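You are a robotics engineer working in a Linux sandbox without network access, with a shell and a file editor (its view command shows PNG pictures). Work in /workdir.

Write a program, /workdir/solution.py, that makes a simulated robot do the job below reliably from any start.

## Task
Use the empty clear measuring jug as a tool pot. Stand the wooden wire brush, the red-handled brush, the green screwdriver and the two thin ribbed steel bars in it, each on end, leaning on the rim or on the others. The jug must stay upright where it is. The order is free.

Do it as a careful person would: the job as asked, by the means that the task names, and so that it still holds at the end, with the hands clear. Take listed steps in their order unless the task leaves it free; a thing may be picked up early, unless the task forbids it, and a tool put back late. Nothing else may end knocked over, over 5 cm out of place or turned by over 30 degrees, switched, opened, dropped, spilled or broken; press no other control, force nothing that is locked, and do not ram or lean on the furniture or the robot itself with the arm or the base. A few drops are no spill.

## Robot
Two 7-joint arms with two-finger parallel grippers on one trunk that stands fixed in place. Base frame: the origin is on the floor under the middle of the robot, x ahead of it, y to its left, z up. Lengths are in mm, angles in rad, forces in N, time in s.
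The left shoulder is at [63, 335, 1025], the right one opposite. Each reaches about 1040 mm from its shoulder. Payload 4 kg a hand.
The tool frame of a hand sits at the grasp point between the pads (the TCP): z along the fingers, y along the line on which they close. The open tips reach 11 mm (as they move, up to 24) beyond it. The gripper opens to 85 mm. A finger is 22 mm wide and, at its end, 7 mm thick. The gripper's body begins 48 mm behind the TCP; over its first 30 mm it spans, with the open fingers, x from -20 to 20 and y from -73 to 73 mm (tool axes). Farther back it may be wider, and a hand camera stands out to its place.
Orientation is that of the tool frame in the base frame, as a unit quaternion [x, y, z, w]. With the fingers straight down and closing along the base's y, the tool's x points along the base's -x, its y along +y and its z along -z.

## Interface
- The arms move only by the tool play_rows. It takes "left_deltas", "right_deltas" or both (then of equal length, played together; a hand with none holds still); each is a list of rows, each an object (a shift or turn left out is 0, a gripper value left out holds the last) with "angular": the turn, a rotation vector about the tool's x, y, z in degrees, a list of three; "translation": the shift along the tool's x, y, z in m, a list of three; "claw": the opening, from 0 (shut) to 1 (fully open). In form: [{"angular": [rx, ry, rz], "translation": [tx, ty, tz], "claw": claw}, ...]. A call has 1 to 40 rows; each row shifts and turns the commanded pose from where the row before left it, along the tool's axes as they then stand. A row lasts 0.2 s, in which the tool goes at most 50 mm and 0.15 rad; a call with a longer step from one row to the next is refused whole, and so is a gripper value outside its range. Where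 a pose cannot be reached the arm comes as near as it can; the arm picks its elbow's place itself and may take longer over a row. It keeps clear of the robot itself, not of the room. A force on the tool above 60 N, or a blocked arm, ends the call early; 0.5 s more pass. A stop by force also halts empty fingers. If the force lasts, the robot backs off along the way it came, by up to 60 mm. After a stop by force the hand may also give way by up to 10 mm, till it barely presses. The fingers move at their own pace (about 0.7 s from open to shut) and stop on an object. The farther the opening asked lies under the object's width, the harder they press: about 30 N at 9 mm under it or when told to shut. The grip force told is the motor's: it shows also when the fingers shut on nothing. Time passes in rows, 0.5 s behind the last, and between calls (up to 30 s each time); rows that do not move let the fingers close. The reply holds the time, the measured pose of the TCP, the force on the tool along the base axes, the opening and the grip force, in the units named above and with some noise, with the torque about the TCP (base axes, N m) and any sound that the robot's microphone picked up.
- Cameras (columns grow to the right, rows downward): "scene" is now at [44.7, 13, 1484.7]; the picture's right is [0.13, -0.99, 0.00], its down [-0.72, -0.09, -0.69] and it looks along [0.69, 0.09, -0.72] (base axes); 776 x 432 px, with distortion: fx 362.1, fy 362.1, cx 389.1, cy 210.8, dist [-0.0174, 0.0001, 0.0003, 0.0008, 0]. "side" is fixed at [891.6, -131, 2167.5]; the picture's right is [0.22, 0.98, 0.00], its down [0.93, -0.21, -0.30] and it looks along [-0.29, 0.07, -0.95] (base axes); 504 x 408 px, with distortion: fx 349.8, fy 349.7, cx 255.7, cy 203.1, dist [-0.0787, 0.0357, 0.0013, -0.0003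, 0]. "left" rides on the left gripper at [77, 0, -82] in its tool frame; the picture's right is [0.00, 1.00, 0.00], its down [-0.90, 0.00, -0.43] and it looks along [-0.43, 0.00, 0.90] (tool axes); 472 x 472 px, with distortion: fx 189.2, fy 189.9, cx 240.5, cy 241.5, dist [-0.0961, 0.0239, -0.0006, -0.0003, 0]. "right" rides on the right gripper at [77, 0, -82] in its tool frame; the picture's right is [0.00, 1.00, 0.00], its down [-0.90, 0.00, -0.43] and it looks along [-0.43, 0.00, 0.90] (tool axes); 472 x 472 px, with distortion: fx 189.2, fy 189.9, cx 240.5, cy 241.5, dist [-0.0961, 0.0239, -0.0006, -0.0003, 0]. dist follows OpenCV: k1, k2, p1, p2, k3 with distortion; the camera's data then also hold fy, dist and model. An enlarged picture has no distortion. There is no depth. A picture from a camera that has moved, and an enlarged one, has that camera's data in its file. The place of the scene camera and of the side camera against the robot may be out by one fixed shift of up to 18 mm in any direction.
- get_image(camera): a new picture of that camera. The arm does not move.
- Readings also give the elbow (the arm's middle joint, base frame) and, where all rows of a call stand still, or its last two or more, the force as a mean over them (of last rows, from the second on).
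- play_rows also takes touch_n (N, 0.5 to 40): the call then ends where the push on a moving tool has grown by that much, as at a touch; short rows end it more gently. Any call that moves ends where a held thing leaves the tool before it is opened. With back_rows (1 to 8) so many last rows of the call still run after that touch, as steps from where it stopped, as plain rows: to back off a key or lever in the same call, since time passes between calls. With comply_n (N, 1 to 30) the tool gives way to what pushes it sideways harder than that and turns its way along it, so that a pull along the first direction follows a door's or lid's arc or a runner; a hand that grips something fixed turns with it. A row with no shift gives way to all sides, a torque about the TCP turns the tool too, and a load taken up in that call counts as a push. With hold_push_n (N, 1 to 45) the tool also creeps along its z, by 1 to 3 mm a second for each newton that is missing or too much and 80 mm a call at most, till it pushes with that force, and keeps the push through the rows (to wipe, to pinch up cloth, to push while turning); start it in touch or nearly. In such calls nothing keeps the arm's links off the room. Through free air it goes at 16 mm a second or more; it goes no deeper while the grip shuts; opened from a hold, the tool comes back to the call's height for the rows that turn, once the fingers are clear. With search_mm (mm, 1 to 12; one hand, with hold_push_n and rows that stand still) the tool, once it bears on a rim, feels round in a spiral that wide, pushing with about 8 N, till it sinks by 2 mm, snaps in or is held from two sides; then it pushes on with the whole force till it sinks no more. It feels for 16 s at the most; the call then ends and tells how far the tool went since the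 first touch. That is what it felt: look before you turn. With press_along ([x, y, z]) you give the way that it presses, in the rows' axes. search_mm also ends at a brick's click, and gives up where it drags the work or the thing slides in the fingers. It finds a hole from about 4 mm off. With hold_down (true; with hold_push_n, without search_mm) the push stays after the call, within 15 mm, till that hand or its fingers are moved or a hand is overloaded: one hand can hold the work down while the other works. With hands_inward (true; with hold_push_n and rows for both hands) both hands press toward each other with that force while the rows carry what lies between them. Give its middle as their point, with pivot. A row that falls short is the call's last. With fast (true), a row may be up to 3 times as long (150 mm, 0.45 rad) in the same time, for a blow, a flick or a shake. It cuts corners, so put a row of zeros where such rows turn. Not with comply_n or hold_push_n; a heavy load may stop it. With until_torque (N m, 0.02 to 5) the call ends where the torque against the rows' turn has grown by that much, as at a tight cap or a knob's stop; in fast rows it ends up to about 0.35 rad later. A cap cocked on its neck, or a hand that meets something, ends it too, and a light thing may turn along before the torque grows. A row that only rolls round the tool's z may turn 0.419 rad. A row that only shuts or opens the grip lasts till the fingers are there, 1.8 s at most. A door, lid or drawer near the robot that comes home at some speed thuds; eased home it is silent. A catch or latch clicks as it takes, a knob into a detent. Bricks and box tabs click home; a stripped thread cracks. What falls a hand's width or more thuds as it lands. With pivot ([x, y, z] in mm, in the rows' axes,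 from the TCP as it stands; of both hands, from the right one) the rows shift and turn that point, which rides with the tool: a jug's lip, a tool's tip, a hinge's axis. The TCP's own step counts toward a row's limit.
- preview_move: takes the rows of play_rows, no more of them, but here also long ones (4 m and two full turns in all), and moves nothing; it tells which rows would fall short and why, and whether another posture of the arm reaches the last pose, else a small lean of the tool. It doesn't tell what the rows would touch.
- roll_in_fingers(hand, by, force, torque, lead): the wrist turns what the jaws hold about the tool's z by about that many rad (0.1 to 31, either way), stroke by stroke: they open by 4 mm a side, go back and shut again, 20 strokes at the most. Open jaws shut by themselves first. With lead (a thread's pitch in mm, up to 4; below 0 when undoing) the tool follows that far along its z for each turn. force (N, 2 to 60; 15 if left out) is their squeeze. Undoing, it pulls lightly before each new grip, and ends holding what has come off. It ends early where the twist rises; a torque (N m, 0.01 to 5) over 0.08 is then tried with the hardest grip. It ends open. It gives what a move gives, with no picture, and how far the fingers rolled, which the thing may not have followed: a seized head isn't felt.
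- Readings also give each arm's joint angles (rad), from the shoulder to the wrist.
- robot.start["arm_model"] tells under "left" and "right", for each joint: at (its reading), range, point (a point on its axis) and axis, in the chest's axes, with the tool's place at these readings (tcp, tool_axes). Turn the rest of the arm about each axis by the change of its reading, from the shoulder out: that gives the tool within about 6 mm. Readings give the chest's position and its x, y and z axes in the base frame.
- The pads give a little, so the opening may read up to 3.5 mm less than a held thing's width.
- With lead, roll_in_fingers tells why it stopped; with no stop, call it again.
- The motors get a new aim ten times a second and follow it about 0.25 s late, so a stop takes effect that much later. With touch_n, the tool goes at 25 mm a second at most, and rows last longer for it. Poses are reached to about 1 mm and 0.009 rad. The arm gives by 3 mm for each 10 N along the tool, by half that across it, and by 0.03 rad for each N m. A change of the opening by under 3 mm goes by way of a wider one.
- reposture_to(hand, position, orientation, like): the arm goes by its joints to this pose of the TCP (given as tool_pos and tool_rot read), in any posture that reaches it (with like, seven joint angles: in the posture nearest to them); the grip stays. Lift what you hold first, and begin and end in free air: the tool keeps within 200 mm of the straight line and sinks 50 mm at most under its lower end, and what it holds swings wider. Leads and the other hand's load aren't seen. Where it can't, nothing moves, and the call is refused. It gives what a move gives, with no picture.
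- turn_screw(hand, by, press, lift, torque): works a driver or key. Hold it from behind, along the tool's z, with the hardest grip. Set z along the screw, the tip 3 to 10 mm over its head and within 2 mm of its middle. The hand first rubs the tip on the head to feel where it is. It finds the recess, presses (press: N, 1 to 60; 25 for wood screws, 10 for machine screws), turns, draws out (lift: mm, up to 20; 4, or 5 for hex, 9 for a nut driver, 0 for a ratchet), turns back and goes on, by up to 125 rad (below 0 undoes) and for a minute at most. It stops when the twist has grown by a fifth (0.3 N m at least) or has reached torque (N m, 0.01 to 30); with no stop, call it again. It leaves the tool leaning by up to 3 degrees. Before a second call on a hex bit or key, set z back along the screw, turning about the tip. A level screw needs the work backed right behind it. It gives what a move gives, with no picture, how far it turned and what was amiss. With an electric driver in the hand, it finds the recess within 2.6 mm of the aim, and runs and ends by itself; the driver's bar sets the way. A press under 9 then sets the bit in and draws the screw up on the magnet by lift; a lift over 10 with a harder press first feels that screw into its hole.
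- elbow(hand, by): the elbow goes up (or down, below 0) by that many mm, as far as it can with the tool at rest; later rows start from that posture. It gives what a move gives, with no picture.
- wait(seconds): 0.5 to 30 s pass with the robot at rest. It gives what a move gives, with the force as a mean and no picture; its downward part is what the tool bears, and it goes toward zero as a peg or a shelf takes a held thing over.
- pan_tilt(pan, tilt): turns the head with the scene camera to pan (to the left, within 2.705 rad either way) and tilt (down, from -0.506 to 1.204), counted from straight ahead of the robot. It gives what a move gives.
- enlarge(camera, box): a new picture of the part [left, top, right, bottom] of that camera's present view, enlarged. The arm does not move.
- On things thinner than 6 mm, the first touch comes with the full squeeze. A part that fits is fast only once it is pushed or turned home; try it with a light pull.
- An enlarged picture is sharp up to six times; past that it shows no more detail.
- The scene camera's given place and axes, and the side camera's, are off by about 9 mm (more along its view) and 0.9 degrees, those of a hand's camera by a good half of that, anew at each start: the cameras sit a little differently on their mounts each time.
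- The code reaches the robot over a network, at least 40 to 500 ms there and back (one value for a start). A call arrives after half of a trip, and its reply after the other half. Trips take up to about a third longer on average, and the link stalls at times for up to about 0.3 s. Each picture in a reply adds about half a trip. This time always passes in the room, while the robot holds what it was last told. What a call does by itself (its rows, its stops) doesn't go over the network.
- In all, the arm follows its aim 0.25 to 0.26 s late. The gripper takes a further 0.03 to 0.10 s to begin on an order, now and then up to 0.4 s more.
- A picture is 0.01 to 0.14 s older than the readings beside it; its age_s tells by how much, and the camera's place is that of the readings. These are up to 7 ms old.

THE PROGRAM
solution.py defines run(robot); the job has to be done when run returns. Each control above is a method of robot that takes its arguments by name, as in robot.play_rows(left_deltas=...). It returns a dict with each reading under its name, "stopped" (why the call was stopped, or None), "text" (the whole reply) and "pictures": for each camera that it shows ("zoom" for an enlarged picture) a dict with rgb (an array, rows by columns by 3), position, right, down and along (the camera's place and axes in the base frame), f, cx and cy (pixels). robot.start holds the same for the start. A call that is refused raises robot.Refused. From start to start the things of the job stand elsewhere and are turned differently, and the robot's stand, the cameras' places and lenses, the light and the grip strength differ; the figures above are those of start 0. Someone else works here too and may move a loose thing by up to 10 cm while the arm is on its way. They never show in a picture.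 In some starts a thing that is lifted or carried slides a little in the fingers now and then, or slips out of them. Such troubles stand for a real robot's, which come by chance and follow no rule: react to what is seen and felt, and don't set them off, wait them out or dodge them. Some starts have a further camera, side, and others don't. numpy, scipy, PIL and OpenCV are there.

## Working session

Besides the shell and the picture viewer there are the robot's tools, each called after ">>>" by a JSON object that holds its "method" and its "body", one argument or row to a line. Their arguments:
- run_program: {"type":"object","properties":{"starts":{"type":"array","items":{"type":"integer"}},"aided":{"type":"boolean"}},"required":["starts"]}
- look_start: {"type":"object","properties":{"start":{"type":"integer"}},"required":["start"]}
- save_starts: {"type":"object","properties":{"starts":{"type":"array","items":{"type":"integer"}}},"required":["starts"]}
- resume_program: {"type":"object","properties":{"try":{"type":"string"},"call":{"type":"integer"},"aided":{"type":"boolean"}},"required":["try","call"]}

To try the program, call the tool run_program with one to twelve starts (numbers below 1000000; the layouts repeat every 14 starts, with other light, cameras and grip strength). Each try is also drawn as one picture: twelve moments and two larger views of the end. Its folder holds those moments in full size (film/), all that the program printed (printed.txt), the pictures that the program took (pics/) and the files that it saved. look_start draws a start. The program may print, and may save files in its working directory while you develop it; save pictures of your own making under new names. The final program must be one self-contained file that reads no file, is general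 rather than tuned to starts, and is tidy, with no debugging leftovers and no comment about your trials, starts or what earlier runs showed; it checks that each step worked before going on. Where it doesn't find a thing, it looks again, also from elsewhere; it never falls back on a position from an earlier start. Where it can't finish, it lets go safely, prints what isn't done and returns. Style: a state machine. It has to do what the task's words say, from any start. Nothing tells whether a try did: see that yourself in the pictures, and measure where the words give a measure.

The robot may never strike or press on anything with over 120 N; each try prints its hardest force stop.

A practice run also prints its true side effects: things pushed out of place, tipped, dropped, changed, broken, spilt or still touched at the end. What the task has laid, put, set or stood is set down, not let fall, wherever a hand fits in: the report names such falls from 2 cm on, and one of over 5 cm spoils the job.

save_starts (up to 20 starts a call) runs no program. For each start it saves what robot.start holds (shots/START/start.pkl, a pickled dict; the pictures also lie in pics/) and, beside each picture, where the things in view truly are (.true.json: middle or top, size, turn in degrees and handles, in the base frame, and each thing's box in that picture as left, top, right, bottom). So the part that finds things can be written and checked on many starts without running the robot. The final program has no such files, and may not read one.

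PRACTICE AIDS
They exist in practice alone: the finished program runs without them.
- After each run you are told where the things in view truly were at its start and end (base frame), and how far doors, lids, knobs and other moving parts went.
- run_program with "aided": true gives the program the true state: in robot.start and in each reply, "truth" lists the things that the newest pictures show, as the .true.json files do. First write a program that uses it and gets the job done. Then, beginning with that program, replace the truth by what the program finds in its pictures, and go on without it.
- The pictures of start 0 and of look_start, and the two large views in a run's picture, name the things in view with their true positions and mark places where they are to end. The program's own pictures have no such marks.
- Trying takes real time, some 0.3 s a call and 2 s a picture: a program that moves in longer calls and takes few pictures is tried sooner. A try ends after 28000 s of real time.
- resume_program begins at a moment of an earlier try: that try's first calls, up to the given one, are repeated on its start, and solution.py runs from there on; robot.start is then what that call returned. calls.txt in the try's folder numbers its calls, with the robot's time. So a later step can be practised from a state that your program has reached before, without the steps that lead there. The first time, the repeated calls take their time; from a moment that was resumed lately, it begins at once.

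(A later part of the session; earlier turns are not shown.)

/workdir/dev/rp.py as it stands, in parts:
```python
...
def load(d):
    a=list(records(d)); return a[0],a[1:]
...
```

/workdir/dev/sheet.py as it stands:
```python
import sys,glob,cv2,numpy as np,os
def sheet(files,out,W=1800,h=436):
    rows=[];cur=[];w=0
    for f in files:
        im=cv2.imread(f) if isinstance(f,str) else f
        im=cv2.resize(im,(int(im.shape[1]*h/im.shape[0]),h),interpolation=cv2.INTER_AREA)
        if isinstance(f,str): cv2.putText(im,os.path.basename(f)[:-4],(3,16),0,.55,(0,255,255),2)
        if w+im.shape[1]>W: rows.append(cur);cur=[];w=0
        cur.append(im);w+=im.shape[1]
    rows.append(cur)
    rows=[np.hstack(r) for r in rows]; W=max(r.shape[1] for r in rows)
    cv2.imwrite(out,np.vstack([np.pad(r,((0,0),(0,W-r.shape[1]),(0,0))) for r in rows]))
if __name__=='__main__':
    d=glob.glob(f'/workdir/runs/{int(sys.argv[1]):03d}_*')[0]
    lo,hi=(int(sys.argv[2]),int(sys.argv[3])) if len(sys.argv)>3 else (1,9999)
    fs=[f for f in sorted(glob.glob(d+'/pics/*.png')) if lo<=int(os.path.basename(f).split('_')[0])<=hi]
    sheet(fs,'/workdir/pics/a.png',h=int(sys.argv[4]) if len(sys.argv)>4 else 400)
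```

```bash
cd /workdir/dev; cat src/40_arm.py src/60_body.py; grep -n "couldn't be gripped" ../runs/014_start*/log.txt | cut -c1-60
```

```text
# ---------------------------------------------------------------- the arms

def tip_reach(opening):
    """How far the fingertips stand beyond the TCP; they swing forward as they shut."""
    return np.sqrt(57.15 ** 2 - (opening / 2 - 5) ** 2) - 32.85


def hand_balls(opening):
    """The hand in its own axes as rows of (x, y, z, radius); the first 12 are the fingers' ends."""
    pad, tip = opening / 2, tip_reach(opening)
    link = np.array([4, pad + 16, tip - 47, 14])
    knuckle = np.array([4, 48 + opening / 12, -65 - opening / 4, 15])
    fingers = [(6.5, pad + 3.5, tip - 4.5, 4.5), (5, pad + 5.5, tip - 16, 6.5), (5, pad + 6, tip - 30, 7),
               link, (link + knuckle) / 2, knuckle]
    rows = [np.multiply(ball, (x, y, 1, 1)) for ball in fingers for x in (-1, 1) for y in (-1, 1)]
    rows += [(0, y, z, 21) for y in (-22, 0, 22) for z in (-68, -92)]
    rows += [(0, 0, z, 39) for z in (-125, -160, -195, -230, -265)] + [(0, 0, -309, 50)]
    rows += [(-43, y, z, 13) for y in (-7, 7) for z in (-92, -109)]
    rows += [(80, 0, -98, 19), (55, 0, -112, 15)] + [(58, y, -151, 23) for y in (-28, 0, 28)]
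    return np.array(rows, float)


def place_points(points, p, R):
    """Points given in a hand's axes, for any number of poses of that hand."""
    return p[..., None, :] + points @ np.swapaxes(R, -1, -2)


def hand_frame(bearing, pitch):
    """A hand that points this way (degrees), with its camera on top."""
    z = heading(np.radians(bearing)) * np.cos(np.radians(pitch)) - UP * np.sin(np.radians(pitch))
    y = heading(np.radians(bearing - 90))
    return np.column_stack([np.cross(y, z), y, z])


class Arm:
    """One arm's kinematics, for many postures at once."""

    def __init__(self, model, chest):
        self.home, (self.low, self.high) = np.array(model["at"]), np.array(model["range"]).T
        self.points, self.axes = np.array(model["point"]) + chest, unit(model["axis"])
        self.tcp = np.array(model["tcp"]) + chest
        self.frame = Rotation.from_matrix(np.array(model["tool_axes"]).T).as_matrix()

    def forward(self, q):
        """The TCP's place and axes, and a point on each joint's axis with its direction."""
        R, t, points, axes = np.eye(3)[None], np.zeros((len(q), 3)), [], []
        for i in range(7):
            points.append(R @ self.points[i] + t)
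            axes.append(R @ self.axes[i] + 0 * t)
            R = R @ turn(np.outer(q[:, i] - self.home[i], self.axes[i]))
            t = points[-1] - R @ self.points[i]
        return R @ self.tcp + t, R @ self.frame, np.stack(points, 1), np.stack(axes, 1)

    def inverse(self, p, R, q, steps, swivel=None):
        """From the postures q toward the pose, and the elbow toward its swivel; also tells which of them got there."""
        for step in range(steps):
            place, frame, points, axes = self.forward(q)
            error = np.hstack([(p - place) / 400, Rotation.from_matrix(R @ frame.transpose(0, 2, 1)).as_rotvec()])
            J = np.concatenate([np.cross(axes, place[:, None] - points) / 400, axes], 2)
            pull = np.zeros_like(q)
            if swivel is not None and step < steps - 5:
                pull[:, 2] = 0.3 * (swivel - q[:, 2])
            rest = error - np.einsum("nji,nj->ni", J, pull)
            for _ in range(2):
                move = pull + (J @ np.linalg.solve(J.transpose(0, 2, 1) @ J + 1e-3 * np.eye(6), rest[..., None]))[..., 0]
                J = J * ~((q <= self.low + 0.16) & (move < 0) | (q >= self.high - 0.16) & (move > 0))[..., None]
            move /= np.maximum(1, 2 * np.abs(move).max(1, keepdims=True))
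            q = np.clip(q + move, self.low + 0.15, self.high - 0.15)
        return q, np.linalg.norm(error, axis=1) < 0.004

    def within_reach(self, p, R):
        return np.linalg.norm(p - 309 * R[..., 2] - self.points[1], axis=-1) < 728

    def postures(self, poses, now):
        """Postures at the first pose from which the arm can follow the others smoothly, the nearest first."""
        if not all(self.within_reach(*pose) for pose in poses):
            return []
        way = poses[0][0] - 309 * poses[0][1][:, 2] - self.points[1]
        swing = np.arctan2(way[1], way[0]) * self.axes[0, 2]
        seeds = np.array([now] + [(swing, 0.5, swivel, 1.5, *wrist) for swivel in (0, -0.6, 0.6)
                                  for wrist in itertools.product((-1.6, 0, 1.6), (-1, 1), (-2, 0, 2))])
        first, good = self.inverse(*poses[0], seeds, 26, np.append(0, seeds[1:, 2]))
        q = first = first[good & (np.abs(first[:, 2]) < 0.9)]
        bend = np.abs(q[:, 5]) if poses[1:] else np.ones(len(q))
        for pose in poses[1:] if len(q) else ():
            after, reached = self.inverse(*pose, q, 7)
            smooth = reached & (np.abs(after - q).max(1) < 0.9)
            q, bend = after, np.minimum(bend, after[:, 5] * np.sign(first[:, 5]) * smooth)
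        cost = (np.linalg.norm(first - now, axis=1) + 3 * np.abs(first[:, 2]) + np.maximum(np.abs(first[:, 4]) - 2, 0)
                + 2 * (first[:, 5] * now[5] < 0) + 8 * np.maximum(0.6 - bend, 0))
        found = []
        for i in np.argsort(cost):
            if bend[i] > 0.3 and all(np.abs(first[i] - other).max() > 1 for other in found):
                found.append(first[i])
        return found

    def balls(self, q, hand):
        """The arm with the given balls of its hand (and load), for each posture: centres and radii."""
        p, R, joints, _ = self.forward(q)
        shares = np.array([0, 0.2, 0.4, 0.6, 0.8])[:, None]
        links = [joints[:, 3:4] + shares * (joints[:, end:end + 1] - joints[:, 3:4]) for end in (5, 1)]
        return np.concatenate([place_points(hand[:, :3], p, R), *links], 1), np.append(hand[:, 3], [50] * 10)


@dataclass
class Hold:
    """A tool in a hand: its foot and axis in the hand's axes, and the fingers' opening on it."""
    tool: Tool
    foot: np.ndarray
    axis: np.ndarray
    opening: float

    def balls(self):
        kind = self.tool.kind
        s = np.append(np.arange(4, kind.length - 6, 9), kind.length - 4)
        thick, spare = kind.half_thickness(s), kind.half_width(s) - kind.half_thickness(s)
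        middle = self.foot + np.outer(s, self.axis)
        rows = [np.column_stack([middle + np.outer(spare * side, (0, 1, 0)), thick])[(spare > 0) | (side > 0)]
                for side in (-1, 1)]
        if kind.bristles:
            tufts = middle[s > kind.bristles + 8] + 20 * unit(np.cross(self.axis, (0, 1, 0)))
            rows.append(np.column_stack([tufts, np.full(len(tufts), 13)]))
        return np.vstack(rows)


# ---------------------------------------------------------------- the robot

class Dropped(Exception):
    """The tool has left the fingers."""


class Blocked(Exception):
    """A move couldn't be made as planned."""


class Body:
    """The robot's readings, moves and pictures. Each move checks that it got through with its load."""

    def __init__(self, robot):
        self.robot, self.reading = robot, robot.start
        chest = np.array(robot.start["chest position"])
        self.arms = {hand: Arm(robot.start["arm_model"][hand], chest) for hand in HANDS}
        self.loads = dict.fromkeys(HANDS)
        self.lenses = {hand: robot.start["pictures"][hand] for hand in HANDS}
        self.lens_poses = {hand: self.pose(hand) for hand in HANDS}
        self.reading = robot.pan_tilt(pan=0, tilt=0.55)
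        self.lenses["scene"] = robot.get_image(camera="scene")["pictures"]["scene"]
        self.mounts = {camera: np.zeros(6) for camera in self.lenses}
        self.bench_colours = {}

    def pose(self, hand):
        return (np.array(self.reading[hand + "_tool_pos"], float),
                Rotation.from_quat(self.reading[hand + "_tool_rot"]).as_matrix())

    def joints(self, hand):
        return np.array(self.reading[hand + "_joint angles"], float)

    def opening(self, hand):
        return float(np.clip(self.reading[hand + "_width"], 0, 85))

    def hand_and_load(self, hand):
        """The hand and what it holds, as balls in its own axes."""
        return np.vstack([hand_balls(self.opening(hand))] + ([self.loads[hand].balls()] if self.loads[hand] else []))

    def balls(self, hand):
        """The hand and its arm as they stand now."""
        own = hand_balls(self.opening(hand))
        centres, radii = self.arms[hand].balls(self.joints(hand)[None], own)
        return np.vstack([place_points(own[:, :3], *self.pose(hand)), centres[0, len(own):]]), radii

    def outline(self, hand):
        """The same, roughly, as rods of (one end, other end, radius)."""
        (p, R), elbow = self.pose(hand), np.array(self.reading[hand + "_elbow"], float)
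        wrist = p - 309 * R[:, 2]
        return (p - 45 * R[:, 2], p + R @ (20, 0, -150), 85), (p, wrist, 50), (wrist, elbow, 55)

    def call(self, hand, control, /, **arguments):
        """Runs a control; tells whether it was stopped."""
        try:
            self.reading = control(**arguments)
        except self.robot.Refused as refusal:
            raise Blocked(str(refusal)) from refusal
        if self.loads[hand] and self.opening(hand) < 0.4 * self.loads[hand].opening:
            raise Dropped
        return bool(self.reading["stopped"])

    def set_fingers(self, hand, opening):
        self.call(hand, self.robot.play_rows, **{hand + "_deltas": [{"claw": float(np.clip(opening / 85, 0, 1))}]})

    def slide(self, hand, p, R=None, step=20, touch=None):
        """A straight move. With touch (N) it ends at a touch and tells whether there was one."""
        start, frame = self.pose(hand)
        spin = np.zeros(3) if R is None else Rotation.from_matrix(frame.T @ R).as_rotvec()
        count = int(max(np.linalg.norm(p - start) / step, np.linalg.norm(spin) / 0.07)) + 1
        rows = [{"translation": ((frame @ turn(spin * i / count)).T @ (p - start) / count / 1000).tolist(),
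                 "angular": np.degrees(spin / count).tolist()} for i in range(count)]
        guard = {"touch_n": touch} if touch else {}
        rows += [] if touch else [{}]
        for first in range(0, len(rows), 40):
            if self.call(hand, self.robot.play_rows, **{hand + "_deltas": rows[first:first + 40]}, **guard):
                if touch:
                    return True
                raise Blocked(self.reading["stopped"])
        if np.linalg.norm(self.pose(hand)[0] - p) > 12:
            raise Blocked("the hand fell short")
        return False

    def follow(self, hand, route, p, R):
        """Goes by the joints through the route's postures, never stopping with a straight wrist, to the pose."""
        corners = np.vstack([self.joints(hand), route])
        stops = np.vstack([np.linspace(a, b, int(np.abs(b - a).max() / 1.0) + 2)[1:] for a, b in zip(corners, corners[1:])])
        stops = np.vstack([stops[:-1][np.abs(stops[:-1, 5]) > 0.2], stops[-1]])
        places, frames = self.arms[hand].forward(stops)[:2]
        places[-1], frames[-1] = p, R
        for q, place, frame in zip(stops, places, frames):
            if self.call(hand, self.robot.reposture_to, hand=hand, position=place.tolist(),
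                         orientation=Rotation.from_matrix(frame).as_quat().tolist(), like=q.tolist()):
                raise Blocked(self.reading["stopped"])

    def frame_around(self, camera, points):
        """The part of the camera's picture that holds these points."""
        lens = self.lenses[camera]
        if camera in HANDS:
            (p, R), (then, frame) = self.pose(camera), self.lens_poses[camera]
            points = then + (points - p) @ R @ frame.T
        size = np.array(lens["rgb"].shape[1::-1])
        d = (points - lens["position"]) @ np.array([lens[k] for k in ("right", "down", "along")]).T
        xy = np.clip(d[:, :2] / np.maximum(d[:, 2:], 1), -1.5, 1.5)
        r2, (k1, k2) = dot(xy, xy)[:, None], lens.get("dist", (0, 0))[:2]
        uv = np.clip([lens["cx"], lens["cy"]] + lens["f"] * xy * (1 + k1 * r2 + k2 * r2 ** 2), 0, size)
        half = size * np.clip((np.ptp(uv, axis=0) / size).max(), 1 / 6, 1) / 2
        middle = np.clip((uv.min(0) + uv.max(0)) / 2, half, size - half)
        return np.concatenate([middle - half, middle + half])

    def look(self, camera, level, points=None, box=None):
        """A close picture of these points, or of this box, with the robot's own arms blanked out."""
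        box = [round(edge) for edge in (self.frame_around(camera, points) if box is None else box)]
        view = View(camera, self.robot.enlarge(camera=camera, box=box)["pictures"]["zoom"], self.mounts[camera])
        view.read_colours(level, self.bench_colours.get(camera))
        for hand in HANDS:
            centres, radii = self.balls(hand)
            view.hide(centres, radii + 1)
        return view

../runs/014_start5/log.txt:214:!! The steel bar couldn't be 
../runs/014_start7/log.txt:138:!! The wire brush couldn't be
../runs/014_start7/log.txt:153:!! The wire brush couldn't be
../runs/014_start8/log.txt:98:!! The red-handled brush could
../runs/014_start8/log.txt:163:!! The wire brush couldn't be
../runs/014_start8/log.txt:178:!! The wire brush couldn't be
```

```bash
cd /workdir/dev; for s in 5 7 8; do echo "--- $s"; grep -B9 -A6 "couldn't be gripped" ../runs/014_start$s/log.txt | grep -v '^== CHOOSE\|repo t' | cut -c1-135 | sed 's/ q\[.*\]//' ; done | head -90
```

```text
--- 5
  lying steel:bench c[ 741.1 -166.6  906.4] yaw167 err[3.1 1.4 2.4] z[900.0, 907.0] seen 99 49
  lying steel:bench c[ 700.8 -117.2  906.4] yaw-0 err[0.8 2.8 2.4] z[900.0, 907.0] seen 59 99
== GRIP t430.3 cpu48
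   192 play2 t433.8 r p[ 663.6 -148.1  997.7] F0.2 w24.7
   193 play16 t435.4 r p[ 663.3 -148.5  991. ] F0.5 w24.7 STOP stopped in row 3 (right hand): the
!! The steel bar couldn't be gripped there.
   194 play2 t436.7 r p[ 662.9 -148.6  999.1] F1.4 w24.7
  lying steel:bench c[ 740.4 -166.6  906.5] yaw167 err[2.4 1.4 2.5] z[900.0, 907.0] seen 99 69
  lying steel:bench c[ 700.8 -117.2  906.4] yaw-0 err[0.8 2.8 2.4] z[900.0, 907.0] seen 59 99
== REACH t436.7 cpu50 right steel bar Grasp(s=190, slant=90, roll=0, flip=1, spare=30) direct=True
   197 play1 t440.2 r p[ 662.9 -148.6  999. ] F1.3 w37.0
--- 7
  lying wire :bench c[ 724.  -362.6  928.3] yaw166 err[ 2.  -0.6  8.3] z[900.0, 940.0] seen 99 68
  lying steel:bench c[ 674.9 -232.1  905.8] yaw-169 err[ 2.9 -0.1  1.8] z[900.0, 907.0] seen 99 99
== GRIP t262.5 cpu40
   124 play2 t264.7 r p[ 652.1 -345.   999.9] F0.5 w81.1
   125 play16 t268.6 r p[ 652.2 -345.4  937.5] F0.8 w81.1
   126 play7 t270.7 r p[ 652.6 -344.9  927.8] F0.8 w81.1
   127 play2 t271.8 r p[ 652.  -343.7  929.9] F0.9 w81.1
!! The wire brush couldn't be gripped there.
   129 play8 t274.6 r p[ 652.3 -343.3  999.8] F0.6 w81.1
  lying wire :bench c[ 720.  -361.   931.6] yaw166 err[-2.   1.  11.6] z[900.0, 940.0] seen 99 67
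  lying steel:bench c[ 675.3 -232.   905.6] yaw-169 err[3.3 0.  1.6] z[900.0, 907.0] seen 99 99
== REACH t274.6 cpu41 right wire brush Grasp(s=190, slant=75, roll=0, flip=1, spare=52) direct=True
   132 play1 t277.6 r p[ 652.2 -343.2  999.4] F0.7 w81.1
   133 play2 t278.7 r p[ 663.3 -347.  1004.3] F1.2 w81.1
  lying wire :bench c[ 719.5 -362.4  930.2] yaw165 err[-2.5 -0.4 10.2] z[900.0, 940.0] seen 99 78
  lying steel:bench c[ 672.1 -230.8  905.8] yaw-170 err[0.1 1.2 1.8] z[900.0, 907.0] seen 99 99
== GRIP t278.7 cpu42
   136 play2 t280.9 r p[ 662.3 -347.9 1001.3] F0.5 w81.1
   137 play16 t284.8 r p[ 662.7 -348.2  937.9] F0.7 w81.1
   138 play6 t286.7 r p[ 663.  -348.4  931.4] F0.2 w81.1
   139 play2 t287.8 r p[ 662.8 -347.2  932.3] F1.2 w81.1
!! The wire brush couldn't be gripped there.
   141 play8 t290.6 r p[ 662.7 -346.9 1001.7] F0.5 w81.1
  lying wire :bench c[ 719.9 -360.7  931.7] yaw166 err[-2.1  1.3 11.7] z[900.0, 940.0] seen 99 78
  lying steel:bench c[ 674.4 -231.5  905.8] yaw-169 err[2.4 0.5 1.8] z[900.0, 907.0] seen 99 99
== REACH t290.6 cpu44 right wire brush Grasp(s=220, slant=75, roll=0, flip=1, spare=52) direct=True
   144 play1 t293.6 r p[ 662.6 -346.9 1001.4] F0.6 w81.1
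--- 8
  lying red-h:bench c[848.  309.  907.4] yaw168 err[ 6.   0.  -0.6] z[900.0, 917.0] seen 99 99
== GRIP t197.1 cpu33
   92 play2 t199.1 l p[775.9 324.1 995.8] F0.8 w80.6
   93 play16 t203.0 l p[775.2 323.9 932.5] F0.2 w80.6
   94 play6 t205.0 l p[775.3 324.  924.7] F1.3 w80.6
   95 play2 t206.0 l p[775.3 324.2 926.4] F0.7 w80.6
!! The red-handled brush couldn't be gripped there.
   97 play8 t208.7 l p[775.1 323.9 996. ] F1.0 w80.6
  lying red-h:bench c[802.7 250.7 907.8] yaw-177 err[ 6.7  1.7 -0.2] z[900.0, 917.0] seen 99 98
== REACH t208.7 cpu35 left red-handled brush Grasp(s=180, slant=78, roll=0, flip=1, spare=30) direct=True
   100 play1 t212.0 l p[775.1 323.7 995.8] F0.7 w80.6
--
  lying wire :bench c[ 753.4 -413.   932. ] yaw170 err[ 3.4  1.  12. ] z[900.0, 940.0] seen 98 58
  lying steel:bench c[ 829.1 -255.4  905.5] yaw-9 err[-2.9  2.6  1.5] z[900.0, 907.0] seen 79 99
== GRIP t309.2 cpu42
   149 play2 t311.2 r p[ 680.6 -401.5 1004.4] F0.4 w81.0
   150 play16 t315.1 r p[ 681.  -399.6  942.4] F0.9 w81.0
   151 play7 t317.2 r p[ 681.3 -400.7  934.6] F0.6 w81.0
   152 play2 t318.3 r p[ 681.4 -400.3  934.5] F0.3 w81.0
!! The wire brush couldn't be gripped there.
   154 play8 t321.1 r p[ 679.9 -401.2 1003.7] F1.2 w81.0
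  lying wire :bench c[ 752.2 -412.5  932. ] yaw170 err[ 2.2  1.5 12. ] z[900.0, 940.0] seen 98 57
  lying steel:bench c[ 830.6 -254.5  905.4] yaw-9 err[-1.4  3.5  1.4] z[900.0, 907.0] seen 89 99
== REACH t321.1 cpu43 right wire brush Grasp(s=190, slant=75, roll=0, flip=1, spare=52) direct=True
   157 play1 t323.7 r p[ 680.  -401.1 1004.1] F1.0 w81.0
   158 play2 t324.8 r p[ 695.  -403.5 1004.8] F0.9 w81.0
  lying wire :bench c[ 751.8 -412.3  931.9] yaw170 err[ 1.8  1.7 11.9] z[900.0, 940.0] seen 99 68
  lying steel:bench c[ 833.3 -255.8  905.4] yaw-10 err[1.3 2.2 1.4] z[900.0, 907.0] seen 89 99
== GRIP t324.8 cpu44
   161 play2 t326.9 r p[ 694.2 -402.2 1005.1] F0.5 w81.0
   162 play16 t330.8 r p[ 693.6 -401.6  941.3] F1.1 w81.0
   163 play6 t332.7 r p[ 693.9 -402.6  935.4] F0.4 w81.0
   164 play2 t333.8 r p[ 694.2 -402.7  934.5] F0.7 w81.0
!! The wire brush couldn't be gripped there.
   166 play9 t336.7 r p[ 693.6 -401.6 1005.8] F0.9 w81.0
  lying wire :bench c[ 751.1 -412.2  932. ] yaw170 err[ 1.1  1.8 12. ] z[900.0, 940.0] seen 99 68
  lying steel:bench c[ 829.9 -255.9  905.4] yaw-9 err[-2.1  2.1  1.4] z[900.0, 907.0] seen 89 99
== REACH t336.7 cpu45 right wire brush Grasp(s=220, slant=75, roll=0, flip=1, spare=52) direct=True
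   169 play1 t339.4 r p[ 693.5 -401.7 1005.5] F0.8 w81.0
```

```bash
cd /workdir/dev; cat ov.py; cat rp.py; ls ../runs/014_start7/pics | head -5; ls ../runs/014_start7/pics | wc -l; sed -n '205,213p' ../runs/014_start5/log.txt | cut -c1-200; grep -n "stand wire" ../runs/014_start5/log.txt | head -3 | cut -c1-200; cat src/10_view.py
```

```text
import sys,glob
from sheet import sheet
# ov.py RUN_START h n n n ...
d=glob.glob('/workdir/runs/'+sys.argv[1])[0]
sheet([f'{d}/ov_{int(n):03d}.jpg' for n in sys.argv[3:]],'/workdir/pics/a.png',1700,int(sys.argv[2]))
"""Replays a run and pickles (job state, views) at each update_* call: rp.py RUN"""
import sys,os,glob,pickle,copy
sys.path.insert(0,'/workdir/dev')
from dbg import *
def load(d):
    a=list(records(d)); return a[0],a[1:]
KINDS={k.name:k for k in (SCREWDRIVER,RED_BRUSH,WIRE_BRUSH,BAR)}
def cases(d,name=None):
    start,calls=load(d); f=open(d+'/cases.pkl','rb')
    while True:
        try: c=pickle.load(f)
        except EOFError: return
        if name and c['name']!=name: continue
        def mk(c=c):
            vs=[]
            for cam,n,mount,typ,mask in c['views']:
                v=View(cam,calls[n-1][2]['pictures']['zoom'],mount); v.read_colours(c['level'],typ); v.n=n
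                m=np.unpackbits(mask)[:v.light.size].reshape(v.light.shape)>0
                for im in v.looks.values(): im[m]=np.nan
                vs.append(v)
            return vs
        c['mk']=mk; c['n']=c['views'][0][1]
        c['tools']=[Tool(KINDS[k],p,ft,ax,fc) for k,p,ft,ax,fc in c['tools']]; c['jug']=Jug(*c['jug'])
        yield c
def true_lying(truth,kind):
    out=[]
    for t in truth:
        if NAMES.get(t['name']) is kind and t['foot_top_z'][1]<945:
            c=np.array(t['centre']); a=heading(np.radians(t['yaw']))
            if t.get('handles'):
                s=np.sign((c-t['handles'][0])@a); a=a*s*(-1 if kind is SCREWDRIVER else 1)
            c[2]=900+(32 if kind is WIRE_BRUSH else kind.rest[0]); a=unit(a+UP*kind.slope)
            out.append((c-a*kind.length/2,a))
    return out
000_left.json
000_left.png
000_right.json
000_right.png
000_scene.json
340
   186 repo t422.4 r p[ 479.7 -283.1 1087.9] F1.0 w24.7 q[-0.5  0.4  0.   1.7 -1.   1.6  2.5] dq0.01
   187 repo t424.8 r p[ 477.  -343.  1027.5] F1.1 w24.7 q[-0.4  0.5 -0.   1.4 -0.5  1.6  2.6] dq0.05
   188 repo t427.1 r p[ 510.6 -434.  1005.9] F0.6 w24.7 q[-0.3  0.7  0.   1.1 -0.1  1.7  2.7] dq0.05
   189 repo t430.3 r p[ 661.8 -153.3  998.9] F0.5 w24.7 q[ 0.3  0.8 -0.   0.7  0.   1.6  2.6] dq0.04
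  lying steel:bench c[ 741.1 -166.6  906.4] yaw167 err[3.1 1.4 2.4] z[900.0, 907.0] seen 99 49
  lying steel:bench c[ 700.8 -117.2  906.4] yaw-0 err[0.8 2.8 2.4] z[900.0, 907.0] seen 59 99
== GRIP t430.3 cpu48
   192 play2 t433.8 r p[ 663.6 -148.1  997.7] F0.2 w24.7 q[ 0.3  0.9 -0.   0.7  0.   1.6  2.6]
   193 play16 t435.4 r p[ 663.3 -148.5  991. ] F0.5 w24.7 q[ 0.3  0.9 -0.   0.7  0.   1.6  2.6] STOP stopped in row 3 (right hand): the force on the tool changed by as muc
201:  stand wire :jug foot[ 9.5 32.1  4. ] 30@-130 err[-15.   -0.4  -5.1] z[904.0, 1150.0] true23@-134 seen 93 90 92
264:  stand wire :jug foot[10.2 32.   4. ] 30@-131 err[-15.3   0.1  -5.3] z[904.0, 1150.0] true23@-134 seen 93 90 92
342:  stand wire :jug foot[ 5.7 42.3  6.2] 31@-118 err[-8.6 -2.5 -4. ] z[904.0, 1151.0] true23@-125 seen 91 94 94

# ---------------------------------------------------------------- pictures

class Grid:
    """The map of the work area: rows run along x and columns along y."""
    STEP = 2.0
    LOW, HIGH = np.array([380.0, -820.0]), np.array([1200.0, 820.0])
    XY = np.stack(np.meshgrid(np.arange(LOW[0], HIGH[0], STEP), np.arange(LOW[1], HIGH[1], STEP),
                              indexing="ij"), -1)

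    @classmethod
    def plane(cls, z, stride=1):
        xy = cls.XY[::stride, ::stride]
        return np.dstack([xy, np.full(xy.shape[:2], z)])

    @classmethod
    def at(cls, image, points):
        cell = np.rint((points[..., :2] - cls.LOW) / cls.STEP).astype(int)
        return image[np.clip(cell[..., 0], 0, image.shape[0] - 1), np.clip(cell[..., 1], 0, image.shape[1] - 1)]


class View:
    """An enlarged, hence undistorted, picture and the camera that took it."""

    def __init__(self, camera, picture, mount):
        self.camera, self.rgb = camera, np.asarray(picture["rgb"])
        self.f, self.centre = picture["f"], np.array([picture["cx"], picture["cy"]])
        self.told = np.array(picture["position"], float), unit([picture[k] for k in ("right", "down", "along")])
        self.remount(mount)

    def remount(self, mount):
        """Corrects the told pose by a shift and a turn in the camera's own axes."""
        position, axes = self.told
        self.position, self.axes = position + mount[:3] @ axes, turn(mount[3:]).T @ axes

    def project(self, points):
        d = (points - self.position) @ self.axes.T
        return self.centre + self.f * d[..., :2] / np.maximum(d[..., 2:], 1)

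    def rays(self, pixels):
        return np.concatenate([(pixels - self.centre) / self.f, np.ones_like(pixels[..., :1])], -1) @ self.axes

    def ground(self, pixels, z):
        """Where the rays through these pixels meet the level z."""
        rays = self.rays(pixels)
        return self.position + rays * (z - self.position[2]) / np.minimum(rays[..., 2:], -1e-3)

    def pixels(self):
        rows, columns = self.rgb.shape[:2]
        return np.dstack(np.meshgrid(np.arange(columns), np.arange(rows))).astype(float)

    def sample(self, image, points, outside=0.0):
        """The image's values at these points of the room."""
        uv = self.project(points).astype(np.float32).reshape(-1, 2)
        padded = np.resize(uv, (-(-len(uv) // 1024), 1024, 2))
        values = cv2.remap(image, padded, None, cv2.INTER_LINEAR, borderValue=outside)
        return values.reshape(-1, *image.shape[2:])[:len(uv)].reshape(points.shape[:-1] + image.shape[2:])

    def read_colours(self, level, typical=None):
        """Measures every pixel's colour and brightness against those of the bare bench near it."""
        logs = np.log(blur(self.rgb, 0.6) + 6)
        colour = np.dstack([logs[..., 0] - logs[..., 1], logs[..., 1] - logs[..., 2], logs.mean(2)])
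        spot = self.ground(self.pixels(), level)[..., :2]
        within = np.all((spot > Grid.LOW) & (spot < Grid.HIGH), -1)
        if typical is None:
            warm = (colour[..., 0] > 0.02) & (colour[..., 0] + colour[..., 1] > 0.22) & (colour[..., 2] > 3.7)
            typical = np.median(colour[within & warm] if np.sum(within & warm) > 500 else colour[within], axis=0)
        wood = within & np.all(np.abs(colour - typical) < (0.08, 0.09, 0.7), -1)
        for sigma, limits in ((14, (0.05, 0.06, 0.3)), (10, (0.035, 0.04, 0.25)), (10, (0.06, 0.08, 0.35))):
            sums = cv2.resize(np.dstack([colour * wood[..., None], wood]).astype(np.float32), None,
                              fx=0.25, fy=0.25, interpolation=cv2.INTER_AREA)
            sums = blur(sums, sigma) + 0.02 * blur(sums, 3 * sigma) + 1e-3 * np.append(typical, 1)
            bench = cv2.resize((sums[..., :3] / sums[..., 3:]).astype(np.float32), wood.shape[::-1])
            wood = within & np.all(np.abs(colour - bench) < limits, -1)
        self.typical, self.bare = typical, wood.astype(np.float32)
        redder, yellower, self.light = np.moveaxis(colour - bench, 2, 0).copy()
        warmer, lit = redder + yellower, ramp(colour[..., 2], 2.6, 3.1)
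        hazy = (warmer > -0.2) & (warmer < 0.09) & (np.abs(self.light) < 0.5) & within
        specks = cv2.morphologyEx(redder - yellower, cv2.MORPH_TOPHAT, disc(3))
        self.looks = {
            "red": ramp(redder, 0.2, 0.45) * ramp(yellower, 0.2, 0.05) * lit,
            "green": ramp(redder, -0.25, -0.42) * ramp(yellower, -0.22, -0.1) * lit,
            "amber": ramp(warmer, 0.04, 0.17) * ramp(warmer, 0.8, 0.55) * ramp(self.light, -1.2, -0.9),
            "steel": np.maximum(np.clip(-warmer, -0.1, 0.45) * lit / 0.3 - np.minimum(self.light, 0.2) / 0.6, 0),
            "haze": np.where(cv2.erode(hazy.astype(np.uint8), disc(1)), -blur(warmer, 0.7), np.float32(np.nan)),
            "print": ramp(specks, 0.04, 0.12) * ramp(self.light, -0.8, -0.5),
        }
        self.looks["amber"] *= 1 - cv2.dilate(self.looks["red"], disc(2))
        for look, glare in (("red", 5), ("green", 4), ("amber", 9)):
            self.looks[look] = cv2.morphologyEx(self.looks[look], cv2.MORPH_CLOSE, self.patch(glare, level))

    def patch(self, radius, level):
        """A disc of pixels about as large as one of this radius on the bench in the middle of the picture."""
        ray = unit(self.rays(np.array(self.rgb.shape[1::-1]) / 2))
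        return disc(np.clip(radius * self.f * max(-ray[2], 0.5) / (self.position[2] - level), 1, 30))

    def cover(self, centres, radii):
        """The pixels that these balls cover."""
        rays, toward = unit(self.rays(self.pixels()[::2, ::2])).astype(np.float32), centres - self.position
        distance = np.linalg.norm(toward, axis=1)
        mask = np.zeros(rays.shape[:2], np.uint8)
        for way, sine in zip(unit(toward)[distance > radii], (radii / distance)[distance > radii]):
            mask |= rays @ way.astype(np.float32) > np.sqrt(1 - sine ** 2)
        return cv2.resize(mask, self.rgb.shape[1::-1], interpolation=cv2.INTER_NEAREST) > 0

    def hide(self, centres, radii, but=()):
        """Marks what these balls cover as not seen, but for what plainly has one of the given looks."""
        covered = self.cover(centres, radii)
        for look, image in self.looks.items():
            image[covered & ~((image > 0.5) & (look in but))] = np.nan


def match_grain(a, b, grain, level, reach):
    """Pixel pairs that show the same patch of bare bench in two views."""
    half, pairs = 20, []
    (image_a, bare_a), (image_b, bare_b) = grain[a], grain[b]
    both = cv2.blur(bare_a * bare_b, (2 * half, 2 * half))
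    edge = half + reach
    for i, j in itertools.product(range(edge, both.shape[0] - edge, 20), range(edge, both.shape[1] - edge, 20)):
        if both[i, j] < 0.7:
            continue
        fit = cv2.matchTemplate(image_b[i - edge:i + edge, j - edge:j + edge],
                                image_a[i - half:i + half, j - half:j + half], cv2.TM_CCOEFF_NORMED)
        r, c = np.unravel_index(fit.argmax(), fit.shape)
        if fit[r, c] > 0.55 and 0 < r < 2 * reach and 0 < c < 2 * reach:
            peak = [(v[2] - v[0]) / (4 * v[1] - 2 * v[0] - 2 * v[2] + 1e-6)
                    for v in (fit[r - 1:r + 2, c], fit[r, c - 1:c + 2])]
            here = np.append(Grid.XY[i, j], level)
            there = here + Grid.STEP * np.array([r - reach + peak[0], c - reach + peak[1], 0])
            pairs.append([a.project(here), b.project(there)])
    return np.array(pairs)


def calibrate(views, mounts, level):
    """Finds the cameras' mounting errors and the bench's height from the grain that the views share."""
    cameras = list(mounts)
    sigma = np.concatenate([[10, 10, 12] + [0.014] * 3 if c == "scene" else [3.5] * 3 + [0.008] * 3
                            for c in cameras] + [[30]])
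    x, nominal = np.zeros(len(sigma)), level

    def apply(x):
        values = x * sigma
        mounts.update(zip(cameras, values[:-1].reshape(-1, 6)))
        for view in views:
            view.remount(mounts[view.camera])
        return nominal + values[-1]

    def misfit(x):
        z = apply(x)
        gaps = np.vstack([(a.ground(p[:, 0], z) - b.ground(p[:, 1], z))[:, :2] for a, b, p in matches])
        size = np.linalg.norm(gaps, axis=1, keepdims=True) / tolerance + 1e-9
        return np.append(0.5 * gaps / tolerance * np.sqrt(np.log1p(size ** 2)) / size, x)

    for reach, tolerances in ((18, (8, 3, 1)), (4, (0.7,))):
        grain = {}
        for view in views:
            light, bare = np.moveaxis(view.sample(np.dstack([view.light, view.bare]), Grid.plane(level)), 2, 0)
            bare = cv2.erode((bare > 0.5).astype(np.float32), disc(1))
            fine, coarse = (blur(light * bare, s) / (blur(bare, s) + 1e-3) for s in (0.8, 4))
            grain[view] = np.clip(fine - coarse, -0.08, 0.08) * bare, bare
        matches = [(a, b, match_grain(a, b, grain, level, reach)) for a, b in itertools.combinations(views, 2)]
        matches = [m for m in matches if len(m[2])]
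        if not matches:
            break
        for tolerance in tolerances:
            x = least_squares(misfit, x, max_nfev=15).x
        level = apply(x)
    return level
```

```bash
cd /workdir/dev; for s in 7 8; do echo "--- $s"; awk '/== REACH.*steel/{f=1} f' ../runs/014_start$s/log.txt | grep -v '^   [0-9]* repo t\|^== CHOOSE\|  jug True\|hold s \|lying' | grep -v 'play[0-9]* t[0-9.]* . p.* F[0-9.]* w[0-9.]* q[^S]*$' | sed 's/ q\[[^]]*\]//; s/seen.*//; s/STOP stopped in row/STOP/; s/(right hand).*//' | cut -c1-130 | head -64; done
```

```text
--- 7
== REACH t357.8 cpu51 right steel bar Grasp(s=205, slant=90, roll=0, flip=1, spare=30) direct=True
== GRIP t372.6 cpu51
   189 play13 t381.8 r p[ 596.1 -247.4  922.8] F0.2 w36.8 STOP 12 
== CARRY t387.2 cpu52
  hold steel:hand foot[ -28.4 -206.7  199.5] 23@71 err[-0.   1.9  2.7] z[1098.0, 1331.0] 
  plan c28.8 foot[  2.8 -10.3] 23@69 az-6 pit7
== LOWER t420.1 cpu54
  hold steel:hand foot[  5.2 -13.  295.3] 23@71 err[0.4 0.5 0.6] z[1195.0, 1429.0] 
  plan c29.3 foot[ 3.4 -9.1] 22@67 az-2 pit9
   215 play40 t441.7 r p[ 708.9  136.5 1172.2] F2.3 w7.7 STOP 35 
  hold steel:hand foot[12.9 -8.5 79.2] 21@72 err[3.4 0.6 1.9] z[977.0, 1214.0] 
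!! The steel bar didn't reach the jug's floor.
== CARRY t451.4 cpu55
  hold steel:hand foot[ -38.3 -227.8  192. ] 30@84 err[-0.2  0.1 -0.9] z[1092.0, 1316.0] 
  stand green:jug foot[16.7 41.4  5.6] 29@-83 err[ 5.3 -3.   1.7] z[896.0, 1094.0] true32@-80 
  stand red-h:jug foot[ 1.  35.3  6.9] 18@-115 err[6.2 0.7 6.1] z[897.0, 1120.0] true23@-122 
  stand wire :jug foot[10.2 38.9  4. ] 32@-117 err[-16.   2.  -7.] z[904.0, 1148.0] true23@-120 
  plan c27.1 foot[-23.4   6.4] 11@141 az20 pit-5
== LOWER t474.8 cpu60
  hold steel:hand foot[-22.    6.9 299.7] 12@141 err[0.7 1.  0.5] z[1200.0, 1448.0] 
   239 play28 t503.4 r p[ 616.6   94.1 1102.4] F1.4 w7.1 STOP 21 
== RELEASE t503.4 cpu61
== INSPECT t507.4 cpu61
   246 reposture_to REFUSED it found no way there; nothing moved
!! A move was cut short: it found no way there; nothing moved
== RECOVER t519.5 cpu62
== REACH t519.5 cpu62 right steel bar Grasp(s=205, slant=90, roll=0, flip=1, spare=30) direct=True
== GRIP t534.2 cpu63
   256 play15 t544.0 r p[ 566.7 -126.6  923. ] F0.9 w36.6 STOP 15 
== CARRY t549.4 cpu63
  hold steel:hand foot[ -13.1 -137.2  195.4] 11@-93 err[ 2.3  2.1 -1.6] z[1099.0, 1345.0] 
  plan c32.1 foot[  4.4 -22. ] 12@-89 az90 pit-12
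== LOWER t566.0 cpu65
  hold steel:hand foot[  1.9 -20.4 299.2] 12@-86 err[ 0.3  3.9 -0.2] z[1201.0, 1447.0] 
   278 play13 t588.0 r p[ 693.8  -11.2 1153. ] F2.3 w7.3 STOP 5 
  hold steel:hand foot[ -0.1 -18.9  56.2] 12@-86 err[ -0.  -14.4  -6.2] z[972.0, 1202.0] 
!! The steel bar didn't reach the jug's floor.
== CARRY t599.3 cpu66
  hold steel:hand foot[  14.6 -227.   209.8] 35@117 err[-1.  -0.8  1.8] z[1108.0, 1318.0] 
  stand green:jug foot[13.4 42.9  4. ] 31@-80 err[ 5.3 -4.6 -0.8] z[897.0, 1094.0] true32@-75 
  stand red-h:jug foot[ 5.6 39.8  4. ] 18@-131 err[-1.6 13.8  3.7] z[895.0, 1118.0] true23@-113 
  stand wire :jug foot[10.2 38.9  4. ] 32@-117 err[-17.9   2.   -7. ] z[904.0, 1148.0] true23@-115 DOUBTED 
  stand steel:jug foot[-29.8 -19.4   4.2] 30@63 err[ 4.4 -0.9  0.2] z[903.0, 1126.0] 
  plan c27.8 foot[ 11.9 -30.9] 30@102 az-8 pit2
== LOWER t637.5 cpu72
  hold steel:hand foot[ 16.1 -28.9 297.9] 30@104 err[ 2.2 -0.3  2.1] z[1195.0, 1416.0] 
  plan c27.1 foot[ 11.9 -30.9] 30@102 az-9 pit3
   304 play40 t653.5 r p[ 659.6  152.  1227.5] F2.0 w7.6 STOP 12 
  hold steel:hand foot[ 13.6 -29.8 148.3] 30@102 err[ 1.3 -0.9  0.3] z[1048.0, 1270.0] 
!! The steel bar didn't reach the jug's floor.
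== CARRY t660.9 cpu73
  hold steel:hand foot[ -17.4 -188.7  198. ] 31@102 err[0.2 0.4 2.6] z[1095.0, 1315.0] 
  stand green:jug foot[18.1 41.1  4. ] 31@-79 err[ 7.1 -5.2 -0.8] z[897.0, 1093.0] true32@-75 
  stand red-h:jug foot[11.2 24.9  4.7] 19@-154 err[-7.1 12.7  3.8] z[895.0, 1118.0] true24@-115 
  stand wire :jug foot[10.2 38.9  4. ] 32@-117 err[-20.    4.1  -7. ] z[904.0, 1148.0] true23@-113 DOUBTED 
  stand steel:jug foot[-38.9 -15.3   4. ] 30@57 err[-0.6  2.1 -0.1] z[903.0, 1126.0] 
  plan c45.1 foot[ 11.9 -30.9] 30@102 az-9 pit3
== LOWER t706.3 cpu79
  hold steel:hand foot[ 16.7 -27.9 297.4] 30@105 err[1.3 0.5 3.7] z[1193.0, 1415.0] 
   330 play40 t720.5 r p[ 659.   147.3 1233.6] F1.3 w7.2 STOP 9 
  hold steel:hand foot[ 13.4 -32.7 156.4] 30@102 err[ 1.9 -0.4  1.7] z[1055.0, 1276.0] 
!! The steel bar didn't reach the jug's floor.
== CARRY t727.6 cpu80
  hold steel:hand foot[ -26.1 -172.5  195.1] 14@-85 err[1.2 0.5 2.6] z[1095.0, 1338.0] 
--- 8
== REACH t401.0 cpu51 right steel bar Grasp(s=80, slant=100, roll=7, flip=1, spare=30) direct=False
== GRIP t416.4 cpu51
   213 play14 t425.8 r p[ 782.2 -254.3  927. ] F0.5 w36.7 STOP 13 
   217 play9 t431.0 r p[ 781.4 -254.2  995.4] F0.5 w0.2 STOP 9 
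!! The steel bar slipped out of the fingers.
== RECOVER t431.0 cpu52
== SEARCH t431.0 cpu52
== REACH t441.8 cpu55 right steel bar Grasp(s=170, slant=80, roll=0, flip=1, spare=30) direct=False
== GRIP t455.6 cpu55
   236 play14 t465.3 r p[ 772.5 -239.6  924.3] F0.6 w36.6 STOP 14 
== LAY_DOWN t470.6 cpu55
  hold steel:hand foot[ 201.2 -246.8   76.4] 91@171 err[-2.1 -0.1  1.8] z[971.0, 978.0] 
   246 play24 t480.8 r p[ 708.6 -288.7  926.9] F0.5 w6.8 STOP 11 
== REACH t484.4 cpu57 right steel bar Grasp(s=205, slant=90, roll=0, flip=1, spare=30) direct=True
== GRIP t487.7 cpu57
   255 play14 t497.1 r p[ 680.4 -284.1  922.8] F1.0 w36.6 STOP 14 
== CARRY t502.7 cpu57
  hold steel:hand foot[ -48.4 -155.8  195.8] 12@-173 err[ 0.3 -0.4 -1. ] z[1098.0, 1345.0] 
  plan c8.5 foot[-22.4   3. ] 12@-172 az-4 pit-11
== LOWER t538.2 cpu59
  hold steel:hand foot[-25.1   4.9 299.2] 11@-171 err[-0.6  2.7  2.9] z[1198.0, 1445.0] 
   282 play26 t565.9 r p[ 656.1  -21.7 1103. ] F0.7 w7.4 STOP 17 
== RELEASE t565.9 cpu60
== INSPECT t570.0 cpu60
  stand green:jug foot[ 7.3 43.8  4.3] 28@-76 err[ 1.9 -1.5  0.6] z[898.0, 1094.0] true31@-72 
  stand red-h:jug foot[ 0.6 18.3  5.5] 11@142 err[ 4.6 -0.9  2.3] z[902.0, 1124.0] true12@144 
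  stand wire :jug foot[26.1 28.4  4. ] 33@-130 err[-12.   -3.1  -6.6] z[904.0, 1144.0] true26@-127 
  stand steel:jug foot[-25.4   5.7   4. ] 12@-173 err[-1.5  3.   1.3] z[904.0, 1151.0] 
== REACH t583.3 cpu65 right steel bar Grasp(s=205, slant=90, roll=0, flip=1, spare=30) direct=True
== GRIP t596.3 cpu65
   301 play13 t605.4 r p[ 577.8 -157.8  922.9] F1.2 w36.6 STOP 12 
== CARRY t610.7 cpu65
  hold steel:hand foot[ -14.4 -126.5  199.3] 16@-98 err[-0.2  0.9  1.4] z[1099.0, 1342.0] 
  plan c27.8 foot[  4.3 -18.1] 13@-97 az82 pit-11
== LOWER t627.0 cpu67
  hold steel:hand foot[  2.2 -18.4 297.5] 13@-95 err[-1.4  2.2  2.3] z[1196.0, 1442.0] 
   324 play28 t653.0 r p[ 738.1 -103.1 1112.1] F2.4 w7.0 STOP 9 
  hold steel:hand foot[  3.6 -16.7  17.4] 13@-98 err[ -6.2 -23.5  -6.7] z[939.0, 1158.0] 
!! The steel bar didn't reach the jug's floor.
== CARRY t665.4 cpu69
  hold steel:hand foot[  -3.2 -126.3  207.7] 27@-165 err[-0.5  2.7  0.3] z[1107.0, 1335.0] 
  stand green:jug foot[ 4.3 44.2  6.3] 29@-74 err[-0.1 -2.9  1.5] z[898.0, 1094.0] true32@-75 
  stand red-h:jug foot[ 0.7 18.4  6.8] 13@144 err[ 2.3 -0.1  3.1] z[902.0, 1124.0] true12@144 
  stand wire :jug foot[25.8 28.9  4. ] 33@-131 err[-13.9  -1.5  -6.8] z[903.0, 1144.0] true25@-128 
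  stand steel:jug foot[-24.    5.9   4.1] 12@-171 err[0.  2.4 1.4] z[904.0, 1151.0] 
  plan c47.5 foot[  1.5 -17.2] 14@-92 az73 pit1
== LOWER t687.5 cpu74
  hold steel:hand foot[  1.7 -17.1 297.9] 14@-92 err[-1.4  1.5  1.2] z[1197.0, 1443.0] 
   348 play24 t713.0 r p[ 737.8 -106.3 1116.1] F1.0 w7.6 STOP 5 
  hold steel:hand foot[  0.8 -15.5  16.3] 13@-90 err[ -7.2 -23.1  -8.2] z[938.0, 1157.0] 
!! The steel bar didn't reach the jug's floor.
== CARRY t725.4 cpu75
  hold steel:hand foot[ -1.5 -83.5 215.7] 29@-101 err[-0.9  0.7  0.5] z[1115.0, 1337.0] 
  stand green:jug foot[ 5.1 43.3  6.1] 29@-74 err[ 0.6 -2.3  1.5] z[898.0, 1094.0] true31@-74 
  stand red-h:jug foot[-1.  18.3 12.2] 10@145 err[ 5.1 -3.8  9.6] z[902.0, 1124.0] true13@141 
  stand wire :jug foot[25.7 29.   4. ] 33@-131 err[-13.1  -1.4  -6.7] z[903.0, 1144.0] true26@-129 
  stand steel:jug foot[-22.8   3.5   4. ] 12@-173 err[0.7 0.8 1.3] z[904.0, 1150.0] 
  plan c41.7 foot[-18.7   8.2] 13@-172 az10 pit17
== LOWER t753.5 cpu80
  hold steel:hand foot[-44.4   3.3 297.3] 6@-176 err[-0.9  2.7  7.5] z[1191.0, 1441.0] 
   373 reposture_to REFUSED it found no way there; nothing moved
!! A move was cut short: it found no way there; nothing moved
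== RECOVER t764.7 cpu82
== CARRY t764.7 cpu82
```

```bash
cd /workdir/dev; cat > t_ref.py <<'E'
import sys,glob
from rp import *
np.set_printoptions(precision=2)
for d in sys.argv[1:]:
    start,calls=load(glob.glob('/workdir/runs/'+d)[0]); last=start
    for n,(name,k,r) in enumerate(calls,1):
        if isinstance(r,str):
            h=k['hand']; print(d[4:],n,h[0],np.array(last[h+'_tool_pos']).round(),np.array(last[h+'_joint angles']),'->',np.round(k['position']),np.array(k['like']))
        elif 'left_tool_pos' in r: last=r
E
python t_ref.py 014_start7 014_start8; tail -42 ../runs/014_start8/log.txt | head -24 | cut -c1-150; python - <<'E'
import pickle
s=pickle.load(open('/workdir/shots/0/start.pkl','rb')); print(s['arm_model']['right']['range'])
E
```

```text
start7 246 r [ 134. -466.  976.] [-0.11  0.43 -0.03  2.23  0.44  1.49 -0.21] -> [ 140. -322.  964.] [-0.19  0.36 -0.03  2.2  -0.06  1.48  0.42]
start7 344 r [ 993.   -8. 1136.] [ 0.21  1.13 -0.1   0.62 -1.87  0.31  1.89] -> [ 676.  137. 1399.] [ 0.95  0.63  0.    0.6  -2.1  -1.03  2.42]
start7 401 r [ 626.   39. 1467.] [ 0.43  0.21 -0.18  0.99  0.02  0.64 -0.29] -> [ 855.   73. 1376.] [ 0.61  0.82 -0.11  0.78 -1.05 -0.64  1.17]
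start7 411 r [ 835. -212. 1205.] [ 0.59  0.72  0.2   1.27  1.72  0.92 -1.55] -> [ 884. -535. 1218.] [ 0.12  0.94  0.16  0.98  1.88  1.01 -1.33]
start7 419 r [ 863. -466. 1240.] [ 0.19  0.77  0.11  1.13  1.81  0.95 -1.62] -> [ 868. -645. 1223.] [-0.04  1.02  0.12  0.84  1.9   1.04 -1.37]
start7 465 r [ 826. -150. 1216.] [ 0.64  0.71  0.16  1.24  1.7   0.91 -1.52] -> [ 910. -487. 1228.] [ 0.15  0.98  0.12  0.86  1.86  1.   -1.3 ]
start7 490 r [ 675. -156. 1163.] [-0.2   0.82 -0.03  0.9  -1.19  1.67  1.47] -> [ 676. -170. 1288.] [-0.23  0.86  0.    1.04 -1.79  1.82  1.78]
start8 373 r [ 500. -642. 1503.] [-2.48 -0.4  -0.91  1.38  1.6  -1.11 -2.41] -> [ 444. -721. 1512.] [-2.07  0.27 -0.99  1.5   1.36 -1.06 -2.37]
start8 384 r [ 511. -534. 1402.] [-2.39 -0.27 -1.03  1.8   1.32 -1.45 -1.01] -> [ 435. -630. 1414.] [-2.07  0.37 -1.03  1.87  1.28 -1.38 -0.63]
== CARRY t786.3 cpu97
== LAY_DOWN t786.3 cpu97
  hold steel:hand foot[-116.7 -597.2  330.8] 36@136 err[0.4 0.9 0.3] z[1229.0, 1439.0] seen 99 25 88
  hold s 218->218 slant 66.7->66.7 same=False
!! A move was cut short: there is no clear way
== RECOVER t786.3 cpu99
== CARRY t786.3 cpu99
== LAY_DOWN t786.3 cpu99
  hold steel:hand foot[-116.8 -597.2  330.8] 36@136 err[0.4 0.9 0.3] z[1229.0, 1439.0] seen 99 25 88
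  hold s 218->218 slant 66.7->66.8 same=False
!! A move was cut short: there is no clear way
== RECOVER t786.3 cpu101
== CARRY t786.3 cpu101
== LAY_DOWN t786.3 cpu101
  hold steel:hand foot[-116.8 -597.2  330.8] 36@136 err[0.4 0.9 0.3] z[1229.0, 1439.0] seen 99 25 88
  hold s 218->218 slant 66.8->66.8 same=False
!! A move was cut short: there is no clear way
== RECOVER t786.3 cpu104
== CARRY t786.3 cpu104
== LAY_DOWN t786.3 cpu104
  hold steel:hand foot[-116.8 -597.2  330.8] 36@136 err[0.4 0.9 0.3] z[1229.0, 1439.0] seen 99 25 88
  hold s 218->218 slant 66.8->66.8 same=False
!! A move was cut short: there is no clear way
== RECOVER t786.3 cpu106
[[-3.05433, 3.05433], [-2.19911, 2.19911], [-3.05433, 3.05433], [0.03491, 2.53073], [-3.05433, 3.05433], [-2.04204, 2.04204], [-3.05433, 3.05433]]
```

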